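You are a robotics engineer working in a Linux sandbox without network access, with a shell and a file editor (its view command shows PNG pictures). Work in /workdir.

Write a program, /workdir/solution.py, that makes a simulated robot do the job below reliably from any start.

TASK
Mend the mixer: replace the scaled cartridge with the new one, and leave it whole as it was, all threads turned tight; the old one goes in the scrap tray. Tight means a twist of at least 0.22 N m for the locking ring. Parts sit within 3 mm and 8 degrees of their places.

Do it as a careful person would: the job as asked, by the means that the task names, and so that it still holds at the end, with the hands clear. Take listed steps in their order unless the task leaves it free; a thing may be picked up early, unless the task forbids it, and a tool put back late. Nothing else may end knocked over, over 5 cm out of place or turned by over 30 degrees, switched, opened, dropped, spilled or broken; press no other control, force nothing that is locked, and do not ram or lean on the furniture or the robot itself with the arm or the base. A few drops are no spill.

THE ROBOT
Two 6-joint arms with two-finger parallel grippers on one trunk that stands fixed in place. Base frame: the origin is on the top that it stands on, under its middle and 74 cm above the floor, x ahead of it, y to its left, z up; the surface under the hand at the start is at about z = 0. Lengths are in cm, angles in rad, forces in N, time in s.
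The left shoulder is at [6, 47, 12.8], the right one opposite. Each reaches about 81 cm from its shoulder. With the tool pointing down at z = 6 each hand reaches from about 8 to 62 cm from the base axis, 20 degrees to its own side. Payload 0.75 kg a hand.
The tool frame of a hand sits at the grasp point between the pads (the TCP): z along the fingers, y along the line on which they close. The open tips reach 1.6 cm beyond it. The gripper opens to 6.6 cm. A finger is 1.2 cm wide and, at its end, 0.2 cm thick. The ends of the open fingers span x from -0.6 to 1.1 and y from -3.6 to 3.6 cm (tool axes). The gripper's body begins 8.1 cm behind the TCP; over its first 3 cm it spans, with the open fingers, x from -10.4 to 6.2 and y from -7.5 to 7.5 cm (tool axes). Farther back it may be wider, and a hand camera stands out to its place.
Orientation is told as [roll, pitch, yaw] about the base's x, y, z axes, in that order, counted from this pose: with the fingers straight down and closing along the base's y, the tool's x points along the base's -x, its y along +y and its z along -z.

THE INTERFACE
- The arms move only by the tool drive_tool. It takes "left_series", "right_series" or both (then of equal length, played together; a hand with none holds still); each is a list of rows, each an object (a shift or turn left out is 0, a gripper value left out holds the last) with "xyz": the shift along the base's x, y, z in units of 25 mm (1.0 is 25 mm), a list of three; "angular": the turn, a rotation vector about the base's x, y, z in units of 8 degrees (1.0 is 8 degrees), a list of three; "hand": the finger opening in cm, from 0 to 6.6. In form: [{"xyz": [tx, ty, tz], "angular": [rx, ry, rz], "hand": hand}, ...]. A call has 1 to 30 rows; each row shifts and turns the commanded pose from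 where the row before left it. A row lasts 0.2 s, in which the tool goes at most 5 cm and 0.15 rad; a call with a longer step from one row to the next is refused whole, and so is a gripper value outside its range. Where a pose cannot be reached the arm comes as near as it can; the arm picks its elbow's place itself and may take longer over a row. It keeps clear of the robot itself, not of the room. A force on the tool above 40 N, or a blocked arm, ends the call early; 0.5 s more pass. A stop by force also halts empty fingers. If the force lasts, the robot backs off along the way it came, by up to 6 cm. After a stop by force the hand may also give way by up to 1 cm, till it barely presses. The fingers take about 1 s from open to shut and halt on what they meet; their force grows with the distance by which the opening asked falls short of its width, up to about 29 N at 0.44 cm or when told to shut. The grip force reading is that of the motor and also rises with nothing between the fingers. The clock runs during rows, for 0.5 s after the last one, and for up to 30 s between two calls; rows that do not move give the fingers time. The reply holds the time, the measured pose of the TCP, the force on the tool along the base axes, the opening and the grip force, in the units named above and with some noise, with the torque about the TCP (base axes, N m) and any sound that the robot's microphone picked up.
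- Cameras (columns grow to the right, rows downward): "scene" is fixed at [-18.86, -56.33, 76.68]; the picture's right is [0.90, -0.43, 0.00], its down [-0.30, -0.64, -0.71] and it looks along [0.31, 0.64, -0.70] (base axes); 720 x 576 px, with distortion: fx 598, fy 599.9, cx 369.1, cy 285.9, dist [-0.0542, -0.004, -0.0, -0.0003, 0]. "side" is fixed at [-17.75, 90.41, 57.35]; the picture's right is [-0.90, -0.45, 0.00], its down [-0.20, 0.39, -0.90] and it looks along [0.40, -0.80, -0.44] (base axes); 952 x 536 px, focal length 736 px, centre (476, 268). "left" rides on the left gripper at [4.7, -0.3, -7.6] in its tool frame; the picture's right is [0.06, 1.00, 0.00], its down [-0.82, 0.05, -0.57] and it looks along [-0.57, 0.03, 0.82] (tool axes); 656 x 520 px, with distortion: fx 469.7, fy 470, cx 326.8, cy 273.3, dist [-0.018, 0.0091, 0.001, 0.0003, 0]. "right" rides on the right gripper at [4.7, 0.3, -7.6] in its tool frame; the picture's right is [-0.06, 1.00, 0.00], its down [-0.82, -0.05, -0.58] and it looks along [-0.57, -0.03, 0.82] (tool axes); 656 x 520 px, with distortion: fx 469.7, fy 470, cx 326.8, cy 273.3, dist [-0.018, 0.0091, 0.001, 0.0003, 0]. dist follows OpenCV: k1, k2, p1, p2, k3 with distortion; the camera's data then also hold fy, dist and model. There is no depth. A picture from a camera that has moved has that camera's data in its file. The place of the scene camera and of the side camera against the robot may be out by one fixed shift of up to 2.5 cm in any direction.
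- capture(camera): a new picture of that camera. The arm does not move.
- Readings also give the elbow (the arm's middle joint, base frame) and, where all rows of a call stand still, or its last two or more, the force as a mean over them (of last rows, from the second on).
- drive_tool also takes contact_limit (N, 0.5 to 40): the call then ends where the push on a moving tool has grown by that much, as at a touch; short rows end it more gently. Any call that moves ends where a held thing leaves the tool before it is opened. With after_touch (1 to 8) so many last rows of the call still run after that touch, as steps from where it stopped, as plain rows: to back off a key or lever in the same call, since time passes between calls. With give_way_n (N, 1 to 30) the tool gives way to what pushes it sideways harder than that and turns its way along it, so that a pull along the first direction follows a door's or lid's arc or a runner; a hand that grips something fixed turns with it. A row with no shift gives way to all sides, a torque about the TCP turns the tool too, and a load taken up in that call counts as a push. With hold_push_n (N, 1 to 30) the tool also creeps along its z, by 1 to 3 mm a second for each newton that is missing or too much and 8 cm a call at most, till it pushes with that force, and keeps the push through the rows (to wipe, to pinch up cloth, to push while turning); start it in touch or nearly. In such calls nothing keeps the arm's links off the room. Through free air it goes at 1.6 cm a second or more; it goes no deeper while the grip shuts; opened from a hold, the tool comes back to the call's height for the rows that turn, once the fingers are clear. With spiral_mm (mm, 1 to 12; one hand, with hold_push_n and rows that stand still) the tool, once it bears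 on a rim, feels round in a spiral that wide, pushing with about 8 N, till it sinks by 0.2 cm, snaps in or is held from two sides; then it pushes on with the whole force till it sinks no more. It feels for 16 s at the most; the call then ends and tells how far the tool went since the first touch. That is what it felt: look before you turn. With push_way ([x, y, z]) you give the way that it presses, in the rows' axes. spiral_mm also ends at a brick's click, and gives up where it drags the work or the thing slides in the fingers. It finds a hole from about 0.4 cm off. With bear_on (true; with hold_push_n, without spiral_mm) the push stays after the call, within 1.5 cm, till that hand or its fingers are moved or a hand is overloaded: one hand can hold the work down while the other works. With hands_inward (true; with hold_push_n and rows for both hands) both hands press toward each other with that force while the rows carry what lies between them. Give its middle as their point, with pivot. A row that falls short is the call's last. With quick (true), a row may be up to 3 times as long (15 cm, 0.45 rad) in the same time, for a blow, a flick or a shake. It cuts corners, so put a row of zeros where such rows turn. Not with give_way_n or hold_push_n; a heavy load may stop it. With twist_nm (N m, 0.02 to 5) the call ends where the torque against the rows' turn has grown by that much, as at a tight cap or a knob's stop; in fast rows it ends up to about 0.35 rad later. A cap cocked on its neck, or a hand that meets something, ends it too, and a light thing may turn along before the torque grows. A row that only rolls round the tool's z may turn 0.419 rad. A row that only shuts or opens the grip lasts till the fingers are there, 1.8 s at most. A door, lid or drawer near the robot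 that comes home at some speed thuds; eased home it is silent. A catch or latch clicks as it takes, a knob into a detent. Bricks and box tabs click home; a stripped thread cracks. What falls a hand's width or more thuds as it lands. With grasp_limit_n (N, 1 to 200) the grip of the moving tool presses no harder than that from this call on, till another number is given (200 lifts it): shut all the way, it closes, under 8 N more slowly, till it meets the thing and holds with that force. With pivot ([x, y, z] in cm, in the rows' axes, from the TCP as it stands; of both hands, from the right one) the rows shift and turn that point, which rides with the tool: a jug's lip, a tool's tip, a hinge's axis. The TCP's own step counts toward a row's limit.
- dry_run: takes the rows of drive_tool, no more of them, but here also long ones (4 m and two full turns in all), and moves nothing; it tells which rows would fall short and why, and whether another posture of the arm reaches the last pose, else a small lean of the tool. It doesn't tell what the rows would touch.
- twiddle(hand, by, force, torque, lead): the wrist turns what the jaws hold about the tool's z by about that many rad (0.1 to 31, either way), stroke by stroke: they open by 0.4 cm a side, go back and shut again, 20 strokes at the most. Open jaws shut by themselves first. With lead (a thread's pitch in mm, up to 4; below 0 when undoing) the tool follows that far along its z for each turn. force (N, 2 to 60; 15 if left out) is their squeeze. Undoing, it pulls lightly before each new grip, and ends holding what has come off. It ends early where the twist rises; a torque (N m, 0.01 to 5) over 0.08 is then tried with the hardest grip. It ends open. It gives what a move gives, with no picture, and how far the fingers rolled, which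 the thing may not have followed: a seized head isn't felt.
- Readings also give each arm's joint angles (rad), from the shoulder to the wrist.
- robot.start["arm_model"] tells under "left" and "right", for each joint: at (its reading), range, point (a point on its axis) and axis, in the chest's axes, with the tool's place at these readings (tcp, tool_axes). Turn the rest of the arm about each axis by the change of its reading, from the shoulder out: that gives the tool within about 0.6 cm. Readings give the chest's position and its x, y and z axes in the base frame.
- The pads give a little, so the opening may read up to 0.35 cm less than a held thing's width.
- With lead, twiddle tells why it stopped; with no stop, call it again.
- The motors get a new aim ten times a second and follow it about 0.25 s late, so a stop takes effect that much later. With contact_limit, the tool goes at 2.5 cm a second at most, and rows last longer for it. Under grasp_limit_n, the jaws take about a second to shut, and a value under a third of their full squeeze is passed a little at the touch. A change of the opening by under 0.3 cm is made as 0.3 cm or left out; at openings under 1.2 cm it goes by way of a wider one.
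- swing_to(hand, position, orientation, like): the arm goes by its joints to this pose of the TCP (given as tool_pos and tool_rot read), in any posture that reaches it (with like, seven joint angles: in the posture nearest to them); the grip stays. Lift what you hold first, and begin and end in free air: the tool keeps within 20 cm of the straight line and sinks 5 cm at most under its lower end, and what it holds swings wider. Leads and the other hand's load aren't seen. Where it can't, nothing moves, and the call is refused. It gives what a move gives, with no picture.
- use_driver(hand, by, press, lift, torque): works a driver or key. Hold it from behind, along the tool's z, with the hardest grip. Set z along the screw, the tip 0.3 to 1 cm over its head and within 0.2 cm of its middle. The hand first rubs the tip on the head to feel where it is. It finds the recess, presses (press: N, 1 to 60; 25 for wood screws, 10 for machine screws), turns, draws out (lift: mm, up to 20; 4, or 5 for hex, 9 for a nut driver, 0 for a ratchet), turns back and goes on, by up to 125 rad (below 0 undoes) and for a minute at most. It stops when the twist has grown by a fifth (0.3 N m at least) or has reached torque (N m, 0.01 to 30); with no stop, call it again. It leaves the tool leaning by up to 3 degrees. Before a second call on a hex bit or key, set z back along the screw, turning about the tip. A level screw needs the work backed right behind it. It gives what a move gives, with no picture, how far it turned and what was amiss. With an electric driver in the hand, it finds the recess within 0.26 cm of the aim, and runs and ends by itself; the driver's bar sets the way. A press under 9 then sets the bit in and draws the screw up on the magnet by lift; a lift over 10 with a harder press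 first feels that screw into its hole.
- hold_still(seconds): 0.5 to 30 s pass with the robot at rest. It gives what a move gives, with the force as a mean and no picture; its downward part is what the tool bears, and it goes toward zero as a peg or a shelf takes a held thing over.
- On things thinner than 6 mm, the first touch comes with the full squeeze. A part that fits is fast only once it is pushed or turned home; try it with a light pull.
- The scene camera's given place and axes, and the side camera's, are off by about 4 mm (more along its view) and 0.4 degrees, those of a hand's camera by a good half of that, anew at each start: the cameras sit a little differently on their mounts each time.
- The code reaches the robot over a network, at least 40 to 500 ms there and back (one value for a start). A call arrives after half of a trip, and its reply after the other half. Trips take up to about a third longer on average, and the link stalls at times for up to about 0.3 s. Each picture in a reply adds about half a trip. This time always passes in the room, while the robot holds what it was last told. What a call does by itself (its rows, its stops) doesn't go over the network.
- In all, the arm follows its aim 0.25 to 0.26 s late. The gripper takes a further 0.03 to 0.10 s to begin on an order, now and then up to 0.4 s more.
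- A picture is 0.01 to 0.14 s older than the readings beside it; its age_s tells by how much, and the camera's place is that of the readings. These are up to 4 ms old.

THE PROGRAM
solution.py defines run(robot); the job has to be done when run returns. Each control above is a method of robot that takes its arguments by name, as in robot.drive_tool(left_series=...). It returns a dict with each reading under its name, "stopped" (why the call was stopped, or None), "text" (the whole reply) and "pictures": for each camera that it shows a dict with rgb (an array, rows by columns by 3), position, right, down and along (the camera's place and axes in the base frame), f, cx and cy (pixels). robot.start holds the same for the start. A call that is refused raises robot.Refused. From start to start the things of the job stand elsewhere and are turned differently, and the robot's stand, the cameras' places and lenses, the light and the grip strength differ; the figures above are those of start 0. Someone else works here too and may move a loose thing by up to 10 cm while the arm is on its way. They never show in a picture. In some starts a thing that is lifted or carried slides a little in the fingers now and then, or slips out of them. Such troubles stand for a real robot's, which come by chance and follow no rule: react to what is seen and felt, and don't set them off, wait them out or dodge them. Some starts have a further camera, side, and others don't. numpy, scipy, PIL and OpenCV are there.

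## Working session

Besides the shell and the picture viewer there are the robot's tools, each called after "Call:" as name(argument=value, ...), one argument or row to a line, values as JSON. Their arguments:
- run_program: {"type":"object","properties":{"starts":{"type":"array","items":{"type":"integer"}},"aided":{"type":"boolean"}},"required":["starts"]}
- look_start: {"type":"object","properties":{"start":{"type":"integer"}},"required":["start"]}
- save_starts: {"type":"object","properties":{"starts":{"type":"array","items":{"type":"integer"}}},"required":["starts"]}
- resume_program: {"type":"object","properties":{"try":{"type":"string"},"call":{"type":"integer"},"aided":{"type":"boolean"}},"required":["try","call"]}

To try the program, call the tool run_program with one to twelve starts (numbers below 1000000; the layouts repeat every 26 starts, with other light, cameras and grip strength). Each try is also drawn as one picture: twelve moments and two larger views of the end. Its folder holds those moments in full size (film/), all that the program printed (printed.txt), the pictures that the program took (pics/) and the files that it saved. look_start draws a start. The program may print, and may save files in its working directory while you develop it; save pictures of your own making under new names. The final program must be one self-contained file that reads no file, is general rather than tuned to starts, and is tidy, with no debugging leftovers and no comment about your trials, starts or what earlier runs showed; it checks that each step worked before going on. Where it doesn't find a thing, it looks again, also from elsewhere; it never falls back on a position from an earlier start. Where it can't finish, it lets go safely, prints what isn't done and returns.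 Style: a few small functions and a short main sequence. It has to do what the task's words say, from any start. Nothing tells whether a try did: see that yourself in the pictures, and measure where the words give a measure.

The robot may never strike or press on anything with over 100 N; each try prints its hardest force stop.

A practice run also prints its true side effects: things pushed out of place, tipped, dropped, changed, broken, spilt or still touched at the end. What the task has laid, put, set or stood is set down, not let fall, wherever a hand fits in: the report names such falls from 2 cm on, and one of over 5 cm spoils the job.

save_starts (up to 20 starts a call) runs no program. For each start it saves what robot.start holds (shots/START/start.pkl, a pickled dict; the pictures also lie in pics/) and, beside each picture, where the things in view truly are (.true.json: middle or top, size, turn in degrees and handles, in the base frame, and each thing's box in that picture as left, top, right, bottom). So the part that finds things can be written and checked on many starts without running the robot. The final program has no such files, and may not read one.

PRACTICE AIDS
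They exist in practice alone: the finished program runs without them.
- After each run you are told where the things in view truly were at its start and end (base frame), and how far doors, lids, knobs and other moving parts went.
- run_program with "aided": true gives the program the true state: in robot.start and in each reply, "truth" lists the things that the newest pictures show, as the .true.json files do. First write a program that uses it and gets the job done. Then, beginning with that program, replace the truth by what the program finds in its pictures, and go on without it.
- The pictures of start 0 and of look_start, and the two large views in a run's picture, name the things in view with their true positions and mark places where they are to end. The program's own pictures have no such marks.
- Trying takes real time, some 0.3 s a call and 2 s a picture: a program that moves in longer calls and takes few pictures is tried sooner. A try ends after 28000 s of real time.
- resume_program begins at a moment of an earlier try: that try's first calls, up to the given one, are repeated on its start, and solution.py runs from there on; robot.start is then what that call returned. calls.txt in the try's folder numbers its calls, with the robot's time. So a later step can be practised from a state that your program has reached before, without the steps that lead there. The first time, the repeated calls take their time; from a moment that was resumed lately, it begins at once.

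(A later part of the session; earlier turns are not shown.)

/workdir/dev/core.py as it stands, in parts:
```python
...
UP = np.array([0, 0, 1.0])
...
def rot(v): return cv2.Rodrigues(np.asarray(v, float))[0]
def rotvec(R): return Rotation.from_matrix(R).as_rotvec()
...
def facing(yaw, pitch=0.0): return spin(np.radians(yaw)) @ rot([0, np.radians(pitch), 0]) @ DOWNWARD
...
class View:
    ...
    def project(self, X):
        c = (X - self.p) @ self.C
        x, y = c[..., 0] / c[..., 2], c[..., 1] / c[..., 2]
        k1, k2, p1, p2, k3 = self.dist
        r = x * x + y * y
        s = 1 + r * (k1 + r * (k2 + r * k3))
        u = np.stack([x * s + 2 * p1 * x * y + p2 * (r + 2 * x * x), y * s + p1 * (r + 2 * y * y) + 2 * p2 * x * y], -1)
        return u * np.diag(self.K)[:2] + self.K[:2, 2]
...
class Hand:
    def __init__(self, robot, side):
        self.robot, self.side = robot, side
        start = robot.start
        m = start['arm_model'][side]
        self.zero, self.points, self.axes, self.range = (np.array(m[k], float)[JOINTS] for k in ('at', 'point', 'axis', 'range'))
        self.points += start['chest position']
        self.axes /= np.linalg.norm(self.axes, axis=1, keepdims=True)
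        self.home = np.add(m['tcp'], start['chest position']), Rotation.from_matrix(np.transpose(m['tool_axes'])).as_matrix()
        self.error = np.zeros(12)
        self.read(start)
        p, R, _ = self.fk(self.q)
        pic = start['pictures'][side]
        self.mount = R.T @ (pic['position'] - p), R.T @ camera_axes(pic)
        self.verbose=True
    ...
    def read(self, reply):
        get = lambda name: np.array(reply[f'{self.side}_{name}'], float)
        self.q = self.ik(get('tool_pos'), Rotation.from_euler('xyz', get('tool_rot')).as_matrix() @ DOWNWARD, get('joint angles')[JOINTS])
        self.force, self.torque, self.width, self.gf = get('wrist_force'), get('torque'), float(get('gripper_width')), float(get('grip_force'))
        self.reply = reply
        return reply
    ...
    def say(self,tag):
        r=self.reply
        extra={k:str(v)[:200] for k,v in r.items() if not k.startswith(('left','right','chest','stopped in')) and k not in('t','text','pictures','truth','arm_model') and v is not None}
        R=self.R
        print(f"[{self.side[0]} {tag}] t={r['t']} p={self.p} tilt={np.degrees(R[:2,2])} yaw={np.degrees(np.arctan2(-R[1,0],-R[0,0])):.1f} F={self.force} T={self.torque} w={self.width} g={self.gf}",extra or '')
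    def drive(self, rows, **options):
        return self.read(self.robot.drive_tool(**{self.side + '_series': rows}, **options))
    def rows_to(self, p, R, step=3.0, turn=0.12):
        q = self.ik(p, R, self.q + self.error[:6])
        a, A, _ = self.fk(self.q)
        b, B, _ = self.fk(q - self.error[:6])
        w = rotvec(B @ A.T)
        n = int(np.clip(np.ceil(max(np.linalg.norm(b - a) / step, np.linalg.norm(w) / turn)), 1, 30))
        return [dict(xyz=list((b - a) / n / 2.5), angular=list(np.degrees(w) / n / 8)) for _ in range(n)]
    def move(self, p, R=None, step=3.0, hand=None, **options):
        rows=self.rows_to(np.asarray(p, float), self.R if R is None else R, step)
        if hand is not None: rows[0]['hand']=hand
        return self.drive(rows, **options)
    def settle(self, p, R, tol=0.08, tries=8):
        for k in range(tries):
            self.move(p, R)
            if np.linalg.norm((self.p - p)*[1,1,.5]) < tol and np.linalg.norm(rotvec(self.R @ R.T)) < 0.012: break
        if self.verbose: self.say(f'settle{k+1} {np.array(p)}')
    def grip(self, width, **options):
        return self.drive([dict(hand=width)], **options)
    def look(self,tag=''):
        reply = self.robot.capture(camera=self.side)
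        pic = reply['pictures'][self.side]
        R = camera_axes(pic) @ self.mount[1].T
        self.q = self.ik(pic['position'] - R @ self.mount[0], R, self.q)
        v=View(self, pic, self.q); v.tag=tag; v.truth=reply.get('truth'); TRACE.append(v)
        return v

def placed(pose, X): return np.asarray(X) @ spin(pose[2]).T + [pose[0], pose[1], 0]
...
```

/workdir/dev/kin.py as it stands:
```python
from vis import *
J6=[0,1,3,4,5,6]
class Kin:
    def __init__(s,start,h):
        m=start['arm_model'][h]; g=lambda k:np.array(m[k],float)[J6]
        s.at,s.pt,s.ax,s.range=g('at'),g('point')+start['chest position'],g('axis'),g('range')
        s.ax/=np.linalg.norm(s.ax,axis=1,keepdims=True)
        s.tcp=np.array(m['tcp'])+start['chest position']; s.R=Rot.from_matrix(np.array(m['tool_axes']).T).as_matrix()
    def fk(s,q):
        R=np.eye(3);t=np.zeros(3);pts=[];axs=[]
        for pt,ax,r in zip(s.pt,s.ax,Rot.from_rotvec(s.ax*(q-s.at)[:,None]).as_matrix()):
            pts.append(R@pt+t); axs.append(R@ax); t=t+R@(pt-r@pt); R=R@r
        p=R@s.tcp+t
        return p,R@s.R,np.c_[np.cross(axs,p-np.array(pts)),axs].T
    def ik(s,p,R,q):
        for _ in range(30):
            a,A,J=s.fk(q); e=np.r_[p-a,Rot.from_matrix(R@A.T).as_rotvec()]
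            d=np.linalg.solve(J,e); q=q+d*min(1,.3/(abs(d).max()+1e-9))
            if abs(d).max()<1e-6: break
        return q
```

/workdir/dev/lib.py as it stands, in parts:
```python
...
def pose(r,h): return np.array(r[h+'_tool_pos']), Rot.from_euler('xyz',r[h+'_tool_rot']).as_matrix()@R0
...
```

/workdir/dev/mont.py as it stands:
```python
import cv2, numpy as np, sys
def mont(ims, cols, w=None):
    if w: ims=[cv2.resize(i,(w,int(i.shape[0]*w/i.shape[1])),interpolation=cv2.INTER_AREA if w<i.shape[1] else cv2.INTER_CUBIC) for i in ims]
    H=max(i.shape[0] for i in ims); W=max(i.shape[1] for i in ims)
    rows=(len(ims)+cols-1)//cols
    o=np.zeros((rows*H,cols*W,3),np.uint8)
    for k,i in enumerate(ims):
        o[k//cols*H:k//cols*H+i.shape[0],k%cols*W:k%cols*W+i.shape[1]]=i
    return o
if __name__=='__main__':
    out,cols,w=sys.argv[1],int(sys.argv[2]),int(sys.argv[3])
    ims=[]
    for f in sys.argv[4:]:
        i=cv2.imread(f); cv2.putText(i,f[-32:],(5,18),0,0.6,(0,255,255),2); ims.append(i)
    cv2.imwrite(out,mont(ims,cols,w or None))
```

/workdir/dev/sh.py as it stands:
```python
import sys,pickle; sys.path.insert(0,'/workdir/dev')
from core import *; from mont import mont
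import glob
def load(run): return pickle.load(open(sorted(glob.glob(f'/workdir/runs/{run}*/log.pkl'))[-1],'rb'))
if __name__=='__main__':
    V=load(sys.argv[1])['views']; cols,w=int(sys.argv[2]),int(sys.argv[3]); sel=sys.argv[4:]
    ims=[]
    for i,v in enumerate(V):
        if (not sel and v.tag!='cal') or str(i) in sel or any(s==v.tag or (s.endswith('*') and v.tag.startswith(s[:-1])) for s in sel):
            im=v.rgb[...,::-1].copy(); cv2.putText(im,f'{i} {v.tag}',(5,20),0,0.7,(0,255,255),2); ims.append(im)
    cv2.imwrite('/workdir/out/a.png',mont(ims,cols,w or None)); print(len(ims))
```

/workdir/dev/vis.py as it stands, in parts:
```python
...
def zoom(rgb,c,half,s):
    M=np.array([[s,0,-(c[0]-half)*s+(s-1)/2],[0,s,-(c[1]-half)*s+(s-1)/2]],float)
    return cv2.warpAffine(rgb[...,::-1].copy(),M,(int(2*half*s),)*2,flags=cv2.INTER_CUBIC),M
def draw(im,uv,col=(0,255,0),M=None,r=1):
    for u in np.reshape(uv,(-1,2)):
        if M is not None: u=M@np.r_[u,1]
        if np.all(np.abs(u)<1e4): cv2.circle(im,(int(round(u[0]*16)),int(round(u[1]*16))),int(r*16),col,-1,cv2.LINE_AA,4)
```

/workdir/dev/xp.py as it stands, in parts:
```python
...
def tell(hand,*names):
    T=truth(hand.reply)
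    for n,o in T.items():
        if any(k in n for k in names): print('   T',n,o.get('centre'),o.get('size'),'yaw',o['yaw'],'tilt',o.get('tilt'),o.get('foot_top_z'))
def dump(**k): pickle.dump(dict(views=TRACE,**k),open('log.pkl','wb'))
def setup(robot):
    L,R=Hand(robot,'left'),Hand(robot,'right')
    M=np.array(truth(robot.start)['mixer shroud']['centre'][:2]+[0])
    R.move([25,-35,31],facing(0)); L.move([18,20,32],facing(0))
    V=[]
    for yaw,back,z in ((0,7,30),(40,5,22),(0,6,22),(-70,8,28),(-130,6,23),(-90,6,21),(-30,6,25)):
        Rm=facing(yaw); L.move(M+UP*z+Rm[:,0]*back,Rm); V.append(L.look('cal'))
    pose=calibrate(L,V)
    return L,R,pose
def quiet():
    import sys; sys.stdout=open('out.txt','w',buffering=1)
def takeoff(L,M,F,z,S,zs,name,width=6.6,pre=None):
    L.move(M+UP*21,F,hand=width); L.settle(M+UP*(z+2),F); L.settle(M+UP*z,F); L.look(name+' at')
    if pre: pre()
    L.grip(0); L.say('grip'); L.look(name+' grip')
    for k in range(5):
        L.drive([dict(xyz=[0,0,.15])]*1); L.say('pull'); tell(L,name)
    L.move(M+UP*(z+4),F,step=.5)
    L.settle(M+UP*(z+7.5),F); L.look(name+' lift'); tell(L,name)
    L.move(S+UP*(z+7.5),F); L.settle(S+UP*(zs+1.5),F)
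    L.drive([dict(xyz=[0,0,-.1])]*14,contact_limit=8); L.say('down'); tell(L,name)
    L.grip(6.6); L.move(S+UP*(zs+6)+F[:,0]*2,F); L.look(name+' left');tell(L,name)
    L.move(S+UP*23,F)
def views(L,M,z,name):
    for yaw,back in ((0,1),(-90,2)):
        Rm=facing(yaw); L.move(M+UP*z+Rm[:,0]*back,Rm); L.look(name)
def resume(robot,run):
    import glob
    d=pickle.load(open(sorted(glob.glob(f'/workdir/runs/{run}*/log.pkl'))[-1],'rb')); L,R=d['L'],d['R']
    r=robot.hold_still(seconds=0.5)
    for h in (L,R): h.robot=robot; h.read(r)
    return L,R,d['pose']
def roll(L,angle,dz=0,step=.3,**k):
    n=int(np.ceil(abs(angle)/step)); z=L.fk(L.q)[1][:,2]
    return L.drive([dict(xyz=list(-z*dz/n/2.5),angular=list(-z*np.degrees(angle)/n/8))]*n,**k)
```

```bash
cd /workdir; cat > dev/fr2.py <<'E'
from kin import *
np.set_printoptions(precision=2,suppress=True,linewidth=170)
for run in sys.argv[1:]:
    st,D=pickle.load(open(f'runs/{run}/d.pkl','rb')); K=Kin(st,'left'); E=[];T=[];DQ=[];qc0=K.at
    print('start',st['left_tool_rot'],st['left_tool_pos'])
    for i,(tag,p,R,r) in enumerate(D):
        qr=np.array(r['left_joint angles'])[J6]; pm,Rm=pose(r,'left'); qm=K.ik(pm,Rm,qr); qc=K.ik(p,R,qr)
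        J=K.fk(qm)[2]; E.append(qc-qm); T.append(J[:3].T@r['left_wrist_force']/100+J[3:].T@r['left_torque']); DQ.append(qc-qc0); qc0=qc
    E,T,DQ=np.array(E)*1e3,np.array(T),np.array(DQ)*1e3
    for j in range(6):
        a=np.polyfit(T[:,j],E[:,j],1); big=abs(DQ[:,j])>40
        print(j,'lag=a*tau+b',a,'res',np.std(E[:,j]-np.polyval(a,T[:,j])).round(1),'lag+',np.mean(E[big&(DQ[:,j]>0),j]).round(1),'lag-',np.mean(E[big&(DQ[:,j]<0),j]).round(1),'sd',np.std(E[big&(DQ[:,j]>0),j]).round(1),'tau',np.mean(T[big&(DQ[:,j]>0),j]).round(2),np.mean(T[big&(DQ[:,j]<0),j]).round(2))
E
python3 dev/fr2.py 004_start2 004_start8
cat > solution.py <<'E'
import sys; sys.path.insert(0,'/workdir/dev')
from xp import *
import pickle
def run(robot):
    L=Hand(robot,'left'); D=[]
    p=np.array([16,12,25.]); R=facing(0)
    r=robot.swing_to(hand='left',position=list(p),orientation=[0,0,0]); L.read(r); L.say('swing')
    rng=np.random.default_rng(0)
    def go(p2,R2,tag,n=None):
        nonlocal p,R
        w=rotvec(R2@R.T); n=n or int(max(1,np.ceil(np.linalg.norm(p2-p)/3),np.ceil(np.linalg.norm(w)/.13)))
        r=L.drive([dict(xyz=list((p2-p)/n/2.5),angular=list(np.degrees(w)/n/8))]*n); p,R=p2,R2; D.append((tag,p,R,r))
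    P=p.copy()
    for k in range(60):
        go(P+rng.uniform(-4,4,3)*[1,1,.6]+[0,0,1],facing(rng.uniform(-30,30),rng.uniform(-5,5))@rot([rng.uniform(-.1,.1),0,0]),'rand')
    for n in (1,1,4,4,12,12):
        go(P+UP*4,facing(0),'up'); go(P,facing(0),'down',n=n+1); L.say(f'down{n}')
    for k in range(3):
        go(P+UP*2,facing(0),'up')
        for i in range(10): go(p-UP*.2,R,'st'); L.say('st')
    pickle.dump((robot.start,D),open('d.pkl','wb'))
E
```

```text
start [0.016, 0.012, -0.004] [29.16, 20.11, 31.67]
0 lag=a*tau+b [-8.12 -4.34] res 4.2 lag+ -2.4 lag- -8.5 sd 6.2 tau -0.07 0.03
1 lag=a*tau+b [ 6.91 -1.77] res 7.2 lag+ 13.0 lag- -7.1 sd 2.9 tau 0.52 0.02
2 lag=a*tau+b [-3.64 -6.75] res 4.7 lag+ 1.7 lag- -18.9 sd 7.0 tau -1.96 2.37
3 lag=a*tau+b [-2.11  6.44] res 3.6 lag+ 8.1 lag- 0.5 sd 7.0 tau -0.04 0.0
4 lag=a*tau+b [ 1.54 -0.95] res 4.1 lag+ 6.1 lag- -2.5 sd 4.5 tau 0.85 -0.62
5 lag=a*tau+b [-58.09  -7.25] res 2.7 lag+ -0.3 lag- -11.8 sd 3.9 tau -0.08 0.09
start [0.016, 0.014, -0.004] [28.61, 20.84, 31.68]
0 lag=a*tau+b [-7.14 -6.56] res 3.9 lag+ -4.0 lag- -10.7 sd 6.3 tau -0.03 0.14
1 lag=a*tau+b [5.51 0.51] res 7.1 lag+ 11.3 lag- -7.4 sd 4.5 tau 0.63 0.0
2 lag=a*tau+b [ -3.84 -10.14] res 4.9 lag+ 3.5 lag- -20.7 sd 8.3 tau -2.34 2.54
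3 lag=a*tau+b [-2.99  7.67] res 3.8 lag+ 9.5 lag- 0.8 sd 6.8 tau -0.02 0.02
4 lag=a*tau+b [1.05 3.05] res 3.9 lag+ 5.6 lag- -1.2 sd 5.6 tau 0.85 -0.54
5 lag=a*tau+b [-44.81  -5.2 ] res 3.2 lag+ -1.2 lag- -12.8 sd 5.5 tau -0.11 0.09
```

Call:
run_program(
  starts=[2],
  aided=true,
)

```text
start 2: the program ran to its end; ended at 124 s after 106 calls; force stops 0; side effects: none; picture: runs/008_start2/film.png
truly, at the start (base frame, cm): new cartridge middle [3.5, -13.3, 3.3], turned -155.0 degrees; mixer shroud middle [16.0, 12.0, 13.0], turned -90.0 degrees; mixer handle middle [13.0, 12.0, 16.5], turned -90.0 degrees; scrap top [20.0, -23.0, 0.4], turned -94.0 degrees; notebook middle [47.0, -36.0, 0.7], turned -82.0 degrees; mixer leaflet middle [36.4, 51.8, 13.3], turned -85.0 degrees; scrap tray middle [20.0, -23.0, 1.4], turned -94.0 degrees
truly, at the end (base frame, cm): new cartridge middle [3.5, -13.3, 3.3], turned -155.0 degrees; mixer shroud middle [16.0, 12.0, 13.0], turned -90.0 degrees; mixer handle middle [13.0, 12.0, 16.5], turned -90.0 degrees; scrap top [20.0, -23.0, 0.4], turned -94.0 degrees; notebook middle [47.0, -36.0, 0.7], turned -82.0 degrees; scrap tray middle [20.0, -23.0, 1.4], turned -94.0 degrees
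 T=[0.1  0.02 0.  ] w=6.6 g=0.0 
[l st] t=106.7 p=[16.06 11.74 24.17] tilt=[-0.17  1.15] yaw=0.1 F=[ 1.6 -6.5  2.8] T=[0.12 0.03 0.  ] w=6.6 g=0.1 
[l st] t=108.2 p=[15.99 11.93 25.78] tilt=[-0.23  1.32] yaw=0.1 F=[-0.2 -1.5 -0.2] T=[0.11 0.01 0.  ] w=6.6 g=0.0 
[l st] t=109.0 p=[16.03 11.79 25.75] tilt=[-0.12  0.92] yaw=0.1 F=[ 1.6 -4.8  4.1] T=[ 0.08 -0.01  0.02] w=6.6 g=0.0 
[l st] t=109.8 p=[16.04 11.75 25.68] tilt=[-0.12  0.8 ] yaw=0.1 F=[ 1.6 -4.7  3.5] T=[ 0.07  0.02 -0.01] w=6.6 g=0.1 
[l st] t=110.5 p=[16.06 11.74 25.53] tilt=[-0.12  0.8 ] yaw=0.1 F=[ 1.3 -4.1  2.3] T=[ 0.11  0.02 -0.04] w=6.6 g=0.1 
[l st] t=111.3 p=[16.05 11.7  25.38] tilt=[-0.12  0.8 ] yaw=0.1 F=[ 1.  -4.6  3.4] T=[0.07 0.01 0.03] w=6.6 g=0.1 
[l st] t=112.0 p=[16.04 11.76 25.01] tilt=[-0.12  1.03] yaw=0.1 F=[ 2.5 -5.8  2.9] T=[ 0.11 -0.02 -0.03] w=6.6 g=0.1 
[l st] t=112.8 p=[16.05 11.75 24.95] tilt=[-0.12  1.03] yaw=0.1 F=[ 2.3 -6.   3.7] T=[ 0.1  -0.03  0.01] w=6.6 g=0.0 
[l st] t=113.6 p=[16.05 11.72 24.73] tilt=[-0.12  1.03] yaw=0.1 F=[ 1.9 -5.3  3.6] T=[ 0.08 -0.03 -0.01] w=6.6 g=0.1 
[l st] t=114.3 p=[16.06 11.69 24.61] tilt=[-0.12  0.92] yaw=0.1 F=[ 1.5 -4.8  3.3] T=[0.1  0.04 0.03] w=6.6 g=0.0 
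[l st] t=115.1 p=[16.07 11.69 24.42] tilt=[-0.12  0.92] yaw=0.1 F=[ 1.  -5.   3.5] T=[ 0.08 -0.01  0.03] w=6.6 g=0.1 
[l st] t=116.6 p=[15.97 11.94 26.12] tilt=[-0.17  1.2 ] yaw=0.0 F=[ 0.2  3.1 -2.2] T=[ 0.08  0.   -0.08] w=6.6 g=0.0 
[l st] t=117.4 p=[16.   11.78 26.12] tilt=[-0.11  0.8 ] yaw=-0.0 F=[ 0.6 -2.4  2. ] T=[ 0.1  -0.01 -0.01] w=6.6 g=0.0 
[l st] t=118.2 p=[16.01 11.77 25.88] tilt=[-0.11  0.8 ] yaw=0.0 F=[ 1.8 -4.   3.3] T=[ 0.1   0.   -0.03] w=6.6 g=0.1 
[l st] t=118.9 p=[16.04 11.73 25.59] tilt=[-0.11  0.8 ] yaw=0.0 F=[ 2.  -4.8  4.5] T=[ 0.13 -0.02 -0.06] w=6.6 g=0.1 
[l st] t=119.7 p=[16.01 11.74 25.37] tilt=[-0.11  0.92] yaw=-0.0 F=[ 0.9 -4.8  4.5] T=[0.08 0.04 0.01] w=6.6 g=0.0 
[l st] t=120.4 p=[16.03 11.72 25.1 ] tilt=[-0.11  0.8 ] yaw=-0.0 F=[ 0.  -4.5  4. ] T=[ 0.14 -0.03  0.04] w=6.6 g=0.0 
[l st] t=121.2 p=[16.04 11.71 24.95] tilt=[-0.11  0.8 ] yaw=-0.0 F=[ 1.1 -4.7  2.9] T=[ 0.06 -0.01  0.09] w=6.6 g=0.0 
[l st] t=122.0 p=[16.05 11.68 24.85] tilt=[-0.11  0.8 ] yaw=-0.0 F=[ 0.6 -3.9  3.6] T=[ 0.09 -0.04  0.07] w=6.6 g=0.0 
[l st] t=122.7 p=[16.05 11.7  24.54] tilt=[-0.11  0.92] yaw=-0.0 F=[ 1.9 -5.6  3.2] T=[0.08 0.   0.05] w=6.6 g=0.1 
[l st] t=123.5 p=[16.04 11.73 24.24] tilt=[-0.11  0.97] yaw=-0.0 F=[ 1.4 -5.4  3.4] T=[ 0.09 -0.01  0.04] w=6.6 g=0.1
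```

```bash
cd /workdir; python3 dev/fr2.py 008_start2; head -19 runs/008*/printed.txt | cut -c1-130
```

```text
start [0.016, 0.012, -0.004] [29.16, 20.11, 31.67]
0 lag=a*tau+b [-5.75 -2.02] res 3.5 lag+ 1.8 lag- -5.2 sd 3.7 tau -0.09 0.12
1 lag=a*tau+b [  3.77 -13.98] res 9.3 lag+ -0.6 lag- -22.0 sd 4.9 tau 0.42 0.05
2 lag=a*tau+b [ -4.85 -12.73] res 6.6 lag+ -3.2 lag- -26.1 sd 6.3 tau -2.05 2.38
3 lag=a*tau+b [-3.39  0.96] res 3.2 lag+ 3.2 lag- -3.8 sd 3.0 tau 0.03 0.02
4 lag=a*tau+b [1.76 4.98] res 4.6 lag+ 8.9 lag- 0.8 sd 4.4 tau 0.88 -0.89
5 lag=a*tau+b [-61.32  -2.36] res 3.8 lag+ 4.4 lag- -9.6 sd 4.2 tau -0.09 0.09
[l swing] t=1.3 p=[16.17 11.77 24.13] tilt=[-0.39  1.66] yaw=-0.4 F=[ 2.7 -8.7  3.6] T=[ 0.07  0.02 -0.11] w=6.6 g=0.1 
[l down1] t=83.0 p=[15.93 11.52 24.16] tilt=[-0.17  1.43] yaw=0.0 F=[ 0.8 -8.7  3.2] T=[0.06 0.   0.14] w=6.6 g=0.1 
[l down1] t=85.0 p=[15.94 11.68 24.27] tilt=[-0.23  1.43] yaw=0.0 F=[ 2.9 -8.3  3.9] T=[ 0.03 -0.07  0.08] w=6.6 g=0.1 
[l down4] t=87.5 p=[15.96 11.77 24.09] tilt=[-0.23  1.37] yaw=-0.0 F=[ 2.4 -8.8  3.5] T=[ 0.06 -0.05  0.09] w=6.6 g=0.0 
[l down4] t=90.0 p=[16.06 11.69 24.39] tilt=[-0.12  1.09] yaw=0.1 F=[ 1.6 -7.4  2.9] T=[ 0.12 -0.08  0.02] w=6.6 g=0.0 
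[l down12] t=94.2 p=[16.08 11.67 24.29] tilt=[-0.12  1.09] yaw=0.1 F=[ 1.4 -5.8  3.8] T=[ 0.1  -0.03  0.  ] w=6.6 g=0.0 
[l down12] t=98.3 p=[16.07 11.74 24.05] tilt=[-0.23  1.32] yaw=0.1 F=[ 2.4 -7.8  3.3] T=[ 0.14 -0.04  0.09] w=6.6 g=0.0 
[l st] t=99.8 p=[15.99 11.97 25.72] tilt=[-0.29  1.49] yaw=0.1 F=[ 0.  -1.8 -0.2] T=[ 0.12 -0.04  0.09] w=6.6 g=0.1 
[l st] t=100.6 p=[16.01 11.89 25.74] tilt=[-0.23  1.32] yaw=0.1 F=[-0.4 -2.1  0. ] T=[ 0.13 -0.01  0.05] w=6.6 g=0.1 
[l st] t=101.3 p=[16.03 11.76 25.71] tilt=[-0.12  0.92] yaw=0.1 F=[ 1.5 -6.   3.7] T=[ 0.1  -0.03  0.01] w=6.6 g=0.0 
[l st] t=102.1 p=[16.07 11.71 25.49] tilt=[-0.12  0.92] yaw=0.1 F=[ 0.7 -5.3  3.4] T=[ 0.11  0.04 -0.03] w=6.6 g=0.1 
[l st] t=102.9 p=[16.05 11.73 25.21] tilt=[-0.12  1.03] yaw=0.1 F=[ 1.5 -5.2  3.8] T=[ 0.12 -0.03  0.06] w=6.6 g=0.0 
[l st] t=103.6 p=[16.06 11.74 25.09] tilt=[-0.12  1.03] yaw=0.1 F=[ 2.1 -5.5  4.3] T=[ 0.11 -0.01  0.01] w=6.6 g=0.1 
[l st] t=104.4 p=[16.06 11.77 24.74] tilt=[-0.23  1.2 ] yaw=0.1 F=[ 0.8 -7.9  3.9] T=[0.1  0.02 0.05] w=6.6 g=0.1 
[l st] t=105.2 p=[16.07 11.72 24.64] tilt=[-0.12  1.03] yaw=0.1 F=[ 2.1 -7.2  2.9] T=[0.12 0.05 0.03] w=6.6 g=0.1 
[l st] t=105.9 p=[16.05 11.78 24.31] tilt=[-0.17  1.26] yaw=0.1 F=[ 2.6 -7.2  4. ] T=[0.1  0.02 0.  ] w=6.6 g=0.0 
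[l st] t=106.7 p=[16.06 11.74 24.17] tilt=[-0.17  1.15] yaw=0.1 F=[ 1.6 -6.5  2.8] T=[0.12 0.03 0.  ] w=6.6 g=0.1 
[l st] t=108.2 p=[15.99 11.93 25.78] tilt=[-0.23  1.32] yaw=0.1 F=[-0.2 -1.5 -0.2] T=[0.11 0.01 0.  ] w=6.6 g=0.0 
[l st] t=109.0 p=[16.03 11.79 25.75] tilt=[-0.12  0.92] yaw=0.1 F=[ 1.6 -4.8  4.1] T=[ 0.08 -0.01  0.02] w=6.6 g=0.0 
```

```bash
cd /workdir
python3 - <<'E'
s=open('dev/core.py').read()
s=s.replace("""    def drive(self, rows, **options):
        return self.read(self.robot.drive_tool(**{self.side + '_series': rows}, **options))
""","""    def drive(self, rows, **options):
        for row in rows:
            self.aim = rot(np.radians(row.get('angular', np.zeros(3))) * 8) @ self.aim
        return self.read(self.robot.drive_tool(**{self.side + '_series': rows}, **options))
    def swing(self, p, yaw):
        self.read(self.robot.swing_to(hand=self.side, position=list(map(float,p)), orientation=[0, 0, float(np.radians(yaw))]))
        self.aim = -UP
    def roll(self, angle, rise=0.0, step=0.3, **options):
        n = int(np.ceil(abs(angle) / step))
        return self.drive([dict(xyz=list(UP * rise / n / 2.5), angular=list(-self.aim * np.degrees(angle) / n / 8))] * n, **options)
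    @property
    def yaw(self): return np.degrees(np.arctan2(-self.R[1, 0], -self.R[0, 0]))
    def descend(self, p, R, step=0.3, note=None):
        for k in range(40):
            left = self.p[2] - p[2]
            if left < 0.06: break
            self.move(np.r_[p[:2], self.p[2] - min(left, max(step, left - 1.2))], R)
            if note: self.say(note)
        for k in range(6):
            if np.linalg.norm((self.p-p)[:2])<.07: break
            self.move(np.r_[p[:2], min(self.p[2],p[2])], R)
        if self.verbose: self.say(f'descend {p}')
""")
s=s.replace("self.error = np.zeros(12)","self.error = np.zeros(12); self.aim = -UP")
open('dev/core.py','w').write(s)
s=open('dev/xp.py').read()
s=s.replace("R.move([25,-35,31],facing(0)); L.move([18,20,32],facing(0))","R.swing([25,-35,31],0); L.swing([18,20,32],0)")
s=s[:s.index('def takeoff')]+'''def takeoff(L,M,F,z,S,zs,name,width=6.6):
    L.move(M+UP*21,F,hand=width); L.descend(M+UP*z,F); L.look(name+' at')
    L.grip(0); L.say('grip'); L.look(name+' grip')
    away(L,M,F,z,S,zs,name)
def away(L,M,F,z,S,zs,name):
    for k in range(1,9): L.move(M+UP*(z+.5*k),F)
    L.move(M+UP*(z+7.5),F); L.look(name+' lift'); tell(L,name)
    L.move(S+UP*(z+7.5),F); L.descend(S+UP*(zs+.6),F)
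    for k in range(8):
        z0=L.p[2]; L.drive([dict(xyz=[0,0,-.08])]); 
        if L.force[2]>7: break
    L.say('down'); tell(L,name)
    L.grip(6.6); L.move(S+UP*(zs+6)+F[:,0]*2,F); L.look(name+' left');tell(L,name)
    L.move(S+UP*23,F)
'''+s[s.index('def views'):s.index('def roll')]
open('dev/xp.py','w').write(s)
E
cat > solution.py <<'E'
import sys; sys.path.insert(0,'/workdir/dev')
from xp import *
def run(robot):
  quiet()
  try:
    L,R,pose=setup(robot); M=placed(pose,[0,0,0]); F=facing(np.degrees(pose[2]))
    takeoff(L,M,F,17.2,M+[-2,17,0],1.9,'handle')
    takeoff(L,M,F,13.6,M+[12,4,0],2.8,'shroud')
    takeoff(L,M,F,15.7,M+[12,-4,0],1.7,'limiter',4.0)
    z=13.6; L.move(M+UP*21,F,hand=5.5); L.roll(np.radians(-220)); L.descend(M+UP*z,facing(-220))
    for s in range(8):
        L.grip(0); L.say('grip')
        for k in range(2):
            L.roll(np.radians(150),0.06); L.say('roll'); tell(L,'ring')
        z=L.p[2]
        L.drive([dict(xyz=[0,0,.1])]*3); L.say('pull'); tell(L,'ring')
        if L.p[2]>z+.3: break
        L.drive([dict(xyz=[0,0,-.3])]); L.grip(5.5); L.roll(np.radians(-300)); L.settle(M+UP*z,facing(-220))
    L.look('ringoff')
    away(L,M,L.R,z,M+[12,-11,0],2.4,'ring')
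    views(L,M,18.5,'noring')
    L.move(M+UP*21,F,hand=4.5); L.descend(M+UP*14.6,F); L.look('cart at'); L.grip(0); L.say('grip')
    away(L,M,F,14.6,M+[-6,11,0],4.4,'scaled')
    views(L,M,17,'empty')
  finally: dump(pose=pose,L=L,R=R)
E
```

```text
(no output)
```

Call:
run_program(
  starts=[2],
  aided=true,
)

```text
start 2: the program ran to its end; ended at 264 s after 253 calls; force stops 0; side effects: none; picture: runs/009_start2/film.png
truly, at the start (base frame, cm): new cartridge middle [3.5, -13.3, 3.3], turned -155.0 degrees; mixer shroud middle [16.0, 12.0, 13.0], turned -90.0 degrees; mixer handle middle [13.0, 12.0, 16.5], turned -90.0 degrees; scrap top [20.0, -23.0, 0.4], turned -94.0 degrees; notebook middle [47.0, -36.0, 0.7], turned -82.0 degrees; mixer leaflet middle [36.4, 51.8, 13.3], turned -85.0 degrees; scrap tray middle [20.0, -23.0, 1.4], turned -94.0 degrees
truly, at the end (base frame, cm): new cartridge middle [3.5, -13.3, 3.3], turned -155.0 degrees; heat limiter middle [27.9, 7.6, 0.5], turned -90.0 degrees; locking ring middle [27.8, 0.9, 1.4], turned -31.0 degrees; mixer shroud middle [27.8, 15.8, 2.2], turned -90.0 degrees; mixer handle middle [10.9, 29.0, 1.2], turned -90.0 degrees; scaled cartridge middle [9.8, 22.7, 3.3], turned -91.0 degrees; scrap top [20.0, -23.0, 0.4], turned -94.0 degrees; scrap tray middle [20.0, -23.0, 1.4], turned -94.0 degrees; notebook middle [47.0, -36.0, 0.7], turned -82.0 degrees; marker pen middle [49.0, -21.0, 0.9], turned -15.0 degrees; mixer leaflet middle [36.4, 51.8, 13.3], turned -85.0 degrees
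```

```bash
cd /workdir; tail -n +17 runs/009*/out.txt | sed 's/\[[0-9.]*, [0-9.]*, [0-9.]*\] yaw/yaw/' | cut -c1-150; python3 dev/sh.py 009 4 480 'ring*' noring 'cart*' 'scaled*' empty
```

```text
[l grip] t=88.4 p=[15.37 11.65 15.69] tilt=[0.2  0.03] yaw=1.4 F=[-0.8 -0.6  5.9] T=[-0.05 -0.07  0.05] w=2.58 g=29.9 
   T heat limiter [16.1, 11.7, 22.2] yaw -90.0 tilt 0 [21.8, 22.7]
[l descend [27.32  7.62  2.3 ]] t=103.8 p=[27.27  7.64  2.14] tilt=[-0.05  0.21] yaw=1.0 F=[-2.2  4.3  0.7] T=[ 0.03  0.05 -0.03] w=2.58 g=29.8 
[l down] t=107.6 p=[27.45  7.39  1.66] tilt=[ 0.22 -0.31] yaw=1.1 F=[-3.8  4.4  9. ] T=[ 0.18  0.02 -0.04] w=2.58 g=29.5 
   T heat limiter [27.9, 7.6, 0.5] yaw -90.0 tilt 0 [0.0, 0.9]
   T heat limiter [27.9, 7.6, 0.5] yaw -90.0 tilt 0 [0.0, 0.9]
[l descend [15.32 11.62 13.6 ]] t=121.0 p=[15.28 11.63 13.65] tilt=[-0.04  0.09] yaw=139.8 F=[ 0.4 -1.8  3.1] T=[ 0.11 -0.04  0.04] w=5.47 g=0.0 
[l grip] t=122.5 p=[15.29 11.73 13.51] tilt=[-0.29  0.16] yaw=139.9 F=[ 0.7 -3.6  5.6] T=[ 0.25  0.07 -0.04] w=3.9 g=29.9 
[l roll] t=124.8 p=[15.34 11.67 13.55] tilt=[-0.17 -0.13] yaw=-70.4 F=[ 2.  -4.2  4.7] T=[ 0.08  0.15 -0.12] w=3.9 g=30.3 
[l roll] t=127.2 p=[15.33 11.72 13.6 ] tilt=[-0.16 -0.07] yaw=79.4 F=[ 0.7 -0.4  3.1] T=[-0.1  -0.13 -0.13] w=3.9 g=29.9 
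[l pull] t=128.4 p=[15.33 11.73 13.61] tilt=[-0.09 -0.08] yaw=79.7 F=[  0.8   1.2 -13.2] T=[-0.42 -0.02 -0.09] w=3.9 g=29.9 
[l settle2 [15.32 11.62 13.6 ]] t=135.9 p=[15.37 11.58 13.59] tilt=[-0.12 -0.07] yaw=139.7 F=[-0.8  5.7 -1.8] T=[-0.1  -0.02  0.08] w=5.5 g=0.0 
[l grip] t=137.6 p=[15.4  11.64 13.61] tilt=[0.27 0.18] yaw=139.4 F=[-1.3  7.5  0.4] T=[-0.13 -0.12 -0.05] w=3.88 g=30.1 
[l roll] t=139.9 p=[15.28 11.82 13.66] tilt=[-0.18  0.41] yaw=-71.4 F=[1.1 2.3 2.8] T=[ 0.23  0.33 -0.14] w=3.88 g=29.6 
[l roll] t=142.3 p=[15.3  11.59 13.7 ] tilt=[ 0.12 -0.09] yaw=78.8 F=[ 0.1  0.9 -1.5] T=[ 0.16  0.32 -0.07] w=3.88 g=29.5 
[l pull] t=143.4 p=[15.3  11.58 13.71] tilt=[0.08 0.4 ] yaw=79.2 F=[ -0.5   4.7 -16.2] T=[-0.42 -0.1   0.  ] w=3.88 g=29.5 
[l settle7 [15.32 11.62 13.7 ]] t=154.9 p=[15.32 11.69 13.7 ] tilt=[ 0.18 -0.1 ] yaw=140.0 F=[-0.5  3.9 -1.2] T=[ 0.06  0.07 -0.04] w=5.47 g=0.1 
[l grip] t=156.5 p=[15.36 11.67 13.71] tilt=[ 0.26 -0.18] yaw=140.0 F=[-0.9  3.8  0.3] T=[-0.14  0.05 -0.02] w=3.92 g=30.3 
[l roll] t=158.9 p=[15.32 11.75 13.75] tilt=[0.05 0.12] yaw=-70.5 F=[-0.1  2.7  0.3] T=[ 0.04  0.1  -0.12] w=3.92 g=29.7 
[l roll] t=161.3 p=[15.31 11.68 13.84] tilt=[0.25 0.08] yaw=79.6 F=[-0.2  5.1 -2.7] T=[ 0.1   0.36 -0.1 ] w=3.92 g=29.6 
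[l pull] t=162.4 p=[15.31 11.67 13.84] tilt=[0.21 0.34] yaw=80.1 F=[ -0.6   6.  -17.5] T=[-0.37 -0.06 -0.12] w=3.92 g=30.0 
[l settle2 [15.32 11.62 13.84]] t=169.8 p=[15.32 11.57 13.9 ] tilt=[-0.04  0.01] yaw=139.7 F=[-0.4 -1.7  0. ] T=[-0.1   0.01 -0.08] w=5.53 g=0.2 
[l grip] t=171.5 p=[15.44 11.6  13.87] tilt=[-0.21  0.  ] yaw=140.0 F=[ 1.  -3.7  0.5] T=[ 0.16  0.05 -0.02] w=3.9 g=29.4 
[l roll] t=173.9 p=[15.3  11.84 13.93] tilt=[-0.5   0.31] yaw=-70.7 F=[-0.9 -0.4  3.7] T=[ 0.12  0.13 -0.15] w=3.9 g=29.6 
[l roll] t=176.2 p=[15.31 11.6  13.95] tilt=[-0.07 -0.26] yaw=79.6 F=[ 0.  -1.2 -0.9] T=[ 0.01  0.11 -0.02] w=3.9 g=30.0 
[l pull] t=177.4 p=[15.3  11.79 14.16] tilt=[0.06 0.53] yaw=79.8 F=[ 0.5 -1.4  0.3] T=[-0.12  0.01 -0.01] w=3.92 g=15.2 
[l settle3 [15.32 11.62 13.95]] t=185.9 p=[15.32 11.6  13.82] tilt=[-0.    0.05] yaw=139.7 F=[-0.8  6.4 -1.1] T=[ 0.08  0.02 -0.09] w=5.47 g=0.0 
[l grip] t=187.5 p=[15.41 11.6  13.83] tilt=[-0.03  0.01] yaw=140.0 F=[-0.4  6.2  0.1] T=[-0.04 -0.03 -0.07] w=3.88 g=29.7 
[l roll] t=189.9 p=[15.31 11.74 13.86] tilt=[-0.33  0.36] yaw=-70.7 F=[-0.7  5.5  2.7] T=[ 0.25  0.   -0.13] w=3.88 g=29.7 
[l roll] t=192.3 p=[15.29 11.59 13.87] tilt=[-0.02  0.01] yaw=79.2 F=[-0.2  3.6 -3.5] T=[-0.11  0.05 -0.04] w=3.88 g=29.3 
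[l pull] t=193.4 p=[15.26 11.57 14.35] tilt=[-0.02  0.44] yaw=79.8 F=[ 0.2  4.  -4.3] T=[-0.1  -0.01 -0.1 ] w=3.88 g=29.8 
   T locking ring [16.2, 12.0, 20.7] yaw -31.0 tilt 1 [19.3, 22.2]
[l descend [27.32  0.62  3.  ]] t=207.3 p=[27.31  0.59  2.86] tilt=[-0.06  0.47] yaw=80.0 F=[ 1.5 -3.3 -0.5] T=[-0.07 -0.06  0.02] w=3.88 g=29.8 
[l down] t=213.4 p=[27.16  0.58  2.12] tilt=[0.15 0.07] yaw=79.9 F=[-0.4  1.9  7.8] T=[0.06 0.17 0.04] w=3.88 g=29.7 
   T locking ring [27.8, 0.9, 1.4] yaw -31.0 tilt 0 [0.0, 2.8]
   T locking ring [27.8, 0.9, 1.4] yaw -31.0 tilt 0 [0.0, 2.8]
[l descend [15.32 11.62 14.6 ]] t=232.4 p=[15.33 11.66 14.64] tilt=[-0.16  0.14] yaw=0.9 F=[ 1.6 -0.4  3.5] T=[ 0.07  0.1  -0.06] w=4.47 g=0.1 
[l grip] t=233.7 p=[15.4  11.67 14.59] tilt=[-0.04  0.14] yaw=1.3 F=[ 0.8 -2.6  9.3] T=[ 0.25 -0.04 -0.06] w=2.35 g=30.4 
   T scaled cartridge [15.8, 11.8, 21.0] yaw -90.0 tilt 0 [17.6, 24.3]
[l descend [ 9.32 22.62  5.  ]] t=251.8 p=[ 9.34 22.69  4.75] tilt=[0.11 0.1 ] yaw=0.9 F=[0.3 4.  1. ] T=[ 0.08  0.06 -0.01] w=2.35 g=29.3 
[l down] t=254.9 p=[ 9.33 22.41  4.4 ] tilt=[ 0.11 -0.13] yaw=0.9 F=[-1.1  5.8 12.5] T=[ 0.34  0.08 -0.02] w=2.35 g=30.0 
   T scaled cartridge [9.7, 22.8, 3.3] yaw -91.0 tilt 0 [0.0, 6.6]
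   T scaled cartridge [9.8, 22.7, 3.3] yaw -91.0 tilt 0 [0.0, 6.6]
10
```

View /workdir/out/a.png

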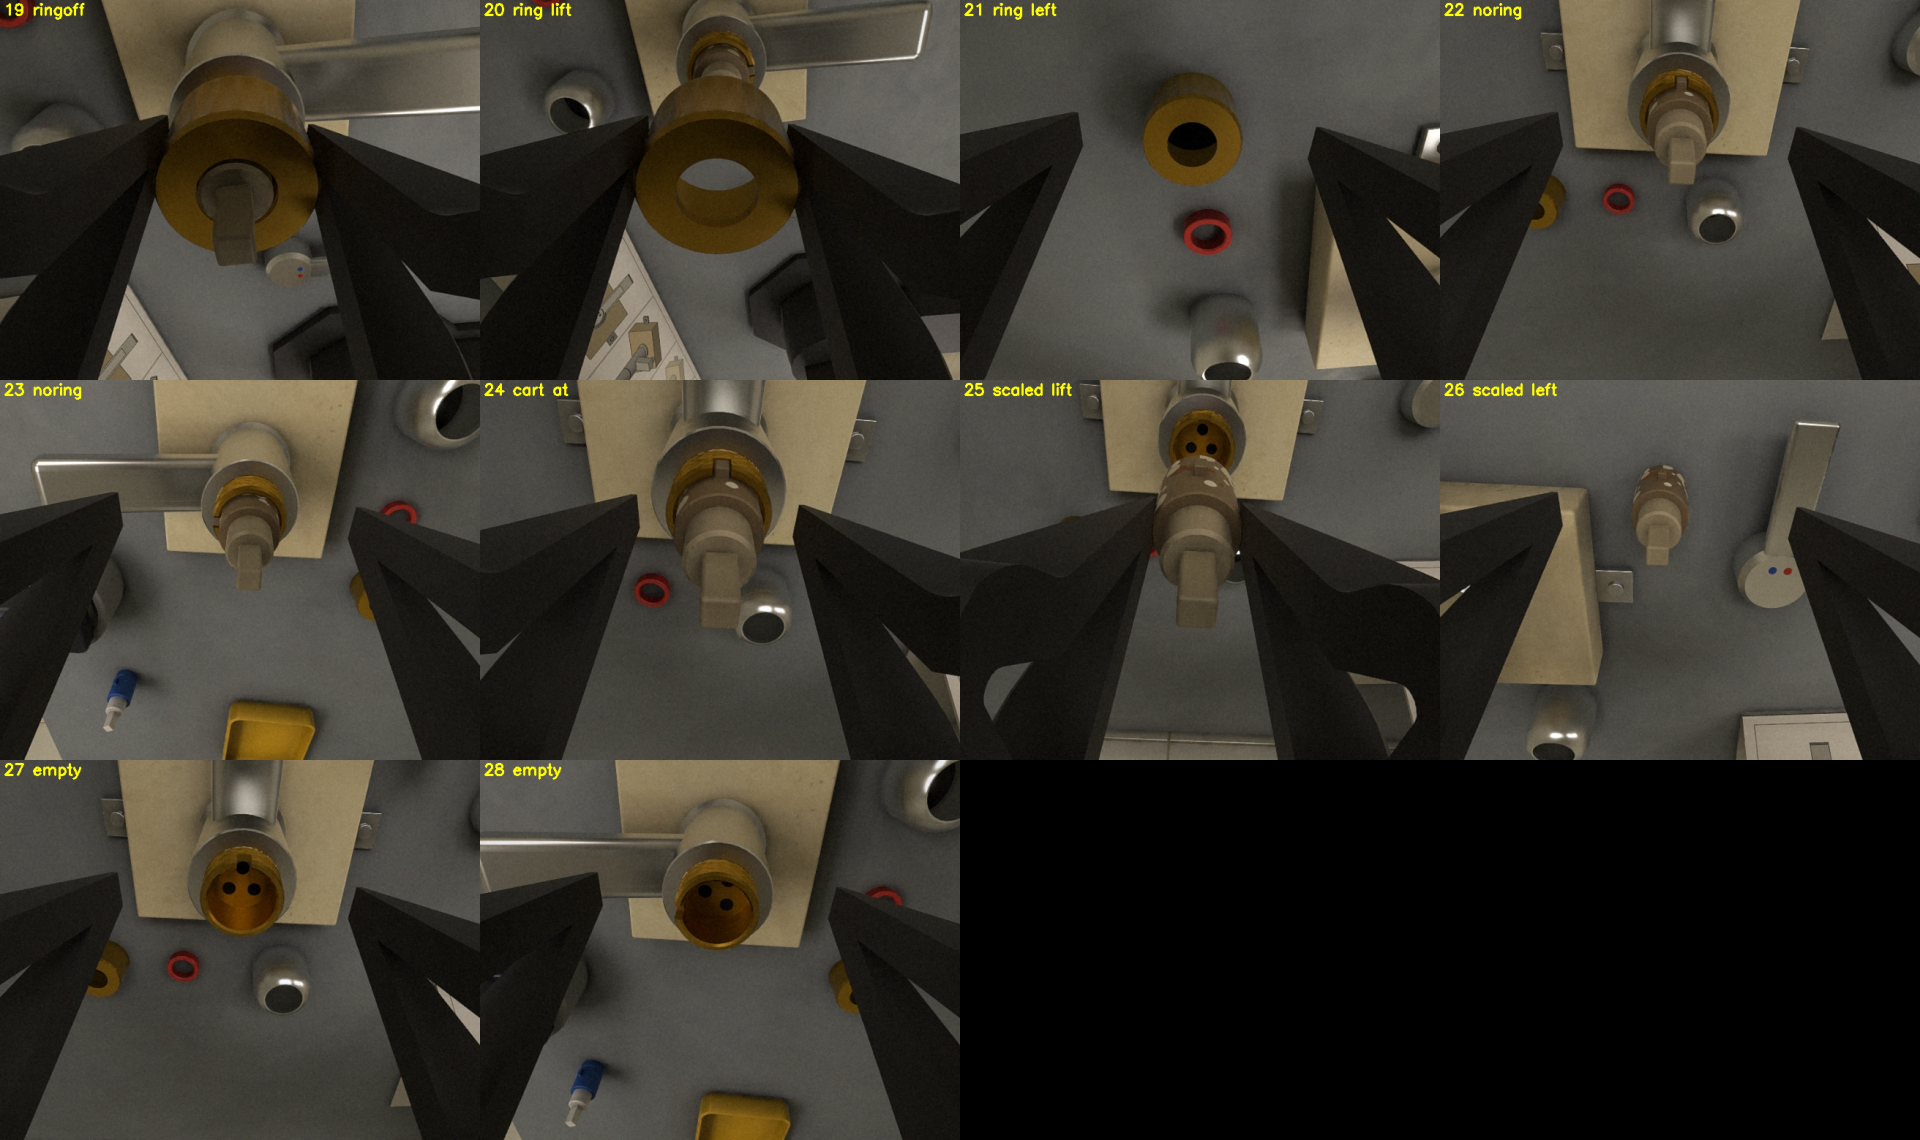

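```bash
cd /workdir; cat > dev/ov.py <<'E'
from sh import *
from vis import zoom, draw
def circ(r,z,n=40):
    a=np.linspace(0,2*np.pi,n,endpoint=False); return np.c_[r*np.cos(a),r*np.sin(a),np.full(n,z)]
def over(v,X,c,half=120,s=4,r=1.2):
    im,M=zoom(np.clip((v.rgb/255.)**.7*290,0,255).astype(np.uint8),v.project(c),half,s)
    if len(X): draw(im,v.project(X),M=M,r=r)
    return im
E
python3 - <<'E'
import sys; sys.path.insert(0,'/workdir/dev')
from ov import *
d=load('009'); V=d['views']; M=placed(d['pose'],[0,0,0])
sq=lambda h,z:np.array([[x,y,z] for t in np.linspace(-h,h,5) for x,y in((h,t),(-h,t),(t,h),(t,-h))])
cart=np.vstack([circ(1.25,13.3),circ(.85,15.2),circ(.85,13.3),sq(.4,16.8),sq(.4,15.2)])
body=np.vstack([circ(2.25,10.8),circ(1.55,12.2),circ(1.32,12.2)])
ims=[over(V[i],M+X,M+UP*z,h,640/2/h) for i,X,z,h in((23,np.vstack([cart,body]),13.5,110),(24,np.vstack([cart,body]),14,150),(27,body,12,90),(28,body,12,90))]
ims.append(over(V[25],[],V[25].tcp,140,640/280))
ims.append(over(V[20],[],V[20].tcp,150,640/300))
cv2.imwrite('out/a.png',mont(ims,3))
E
cat > solution.py <<'E'
import sys; sys.path.insert(0,'/workdir/dev')
from xp import *
def fetch(L,S,z,F,name,w=6.6):
    L.move(L.p*[1,1,0]+UP*23); L.move(S+UP*23,F,hand=w); L.move(S+UP*(z+5),F); L.descend(S+UP*z,F); L.look(name+' at'); L.grip(0); L.say('grip'); L.look(name+' grip'); L.move(S+UP*24,F)
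def put(L,M,z0,z1,F,name):
    L.move(M+UP*24,F); L.descend(M+UP*z0,F); L.look(name+' above'); tell(L,name)
    for k in range(30):
        L.move(np.r_[M[:2],L.p[2]-.25],F); L.say('in'); tell(L,name)
        if L.force[2]>14: break
    L.look(name+' in')
def run(robot):
  quiet()
  try:
    L,R,pose=resume(robot,'009'); M=placed(pose,[0,0,0]); F=facing(np.degrees(pose[2]))
    L.move(L.p*[1,1,0]+UP*23); L.swing([15,20,25],0)
    fetch(L,M+[-6,10.9,0],4.4,F,'scaled',4.5)
    put(L,M,17,14.6,F,'scaled'); L.grip(4.5); tell(L,'scaled')
    fetch(L,M+[11.9,-11,0],2.4,facing(80),'ring')
    put(L,M,15.8,14,facing(80),'ring')
    for s in range(6):
        for k in range(4):
            L.roll(np.radians(-75),-0.03,step=.15,twist_nm=.25); L.say('roll'); tell(L,'ring')
            if L.reply['stopped']: break
        if L.reply['stopped']: break
        z=L.p[2]; L.grip(5.5); L.roll(np.radians(300)); L.settle(M+UP*z,facing(80)); L.grip(0)
    for k in range(8):
        L.roll(np.radians(-1)); L.say('more'); tell(L,'ring')
  finally: dump(pose=pose,L=L,R=R)
E
```

```text
(no output)
```

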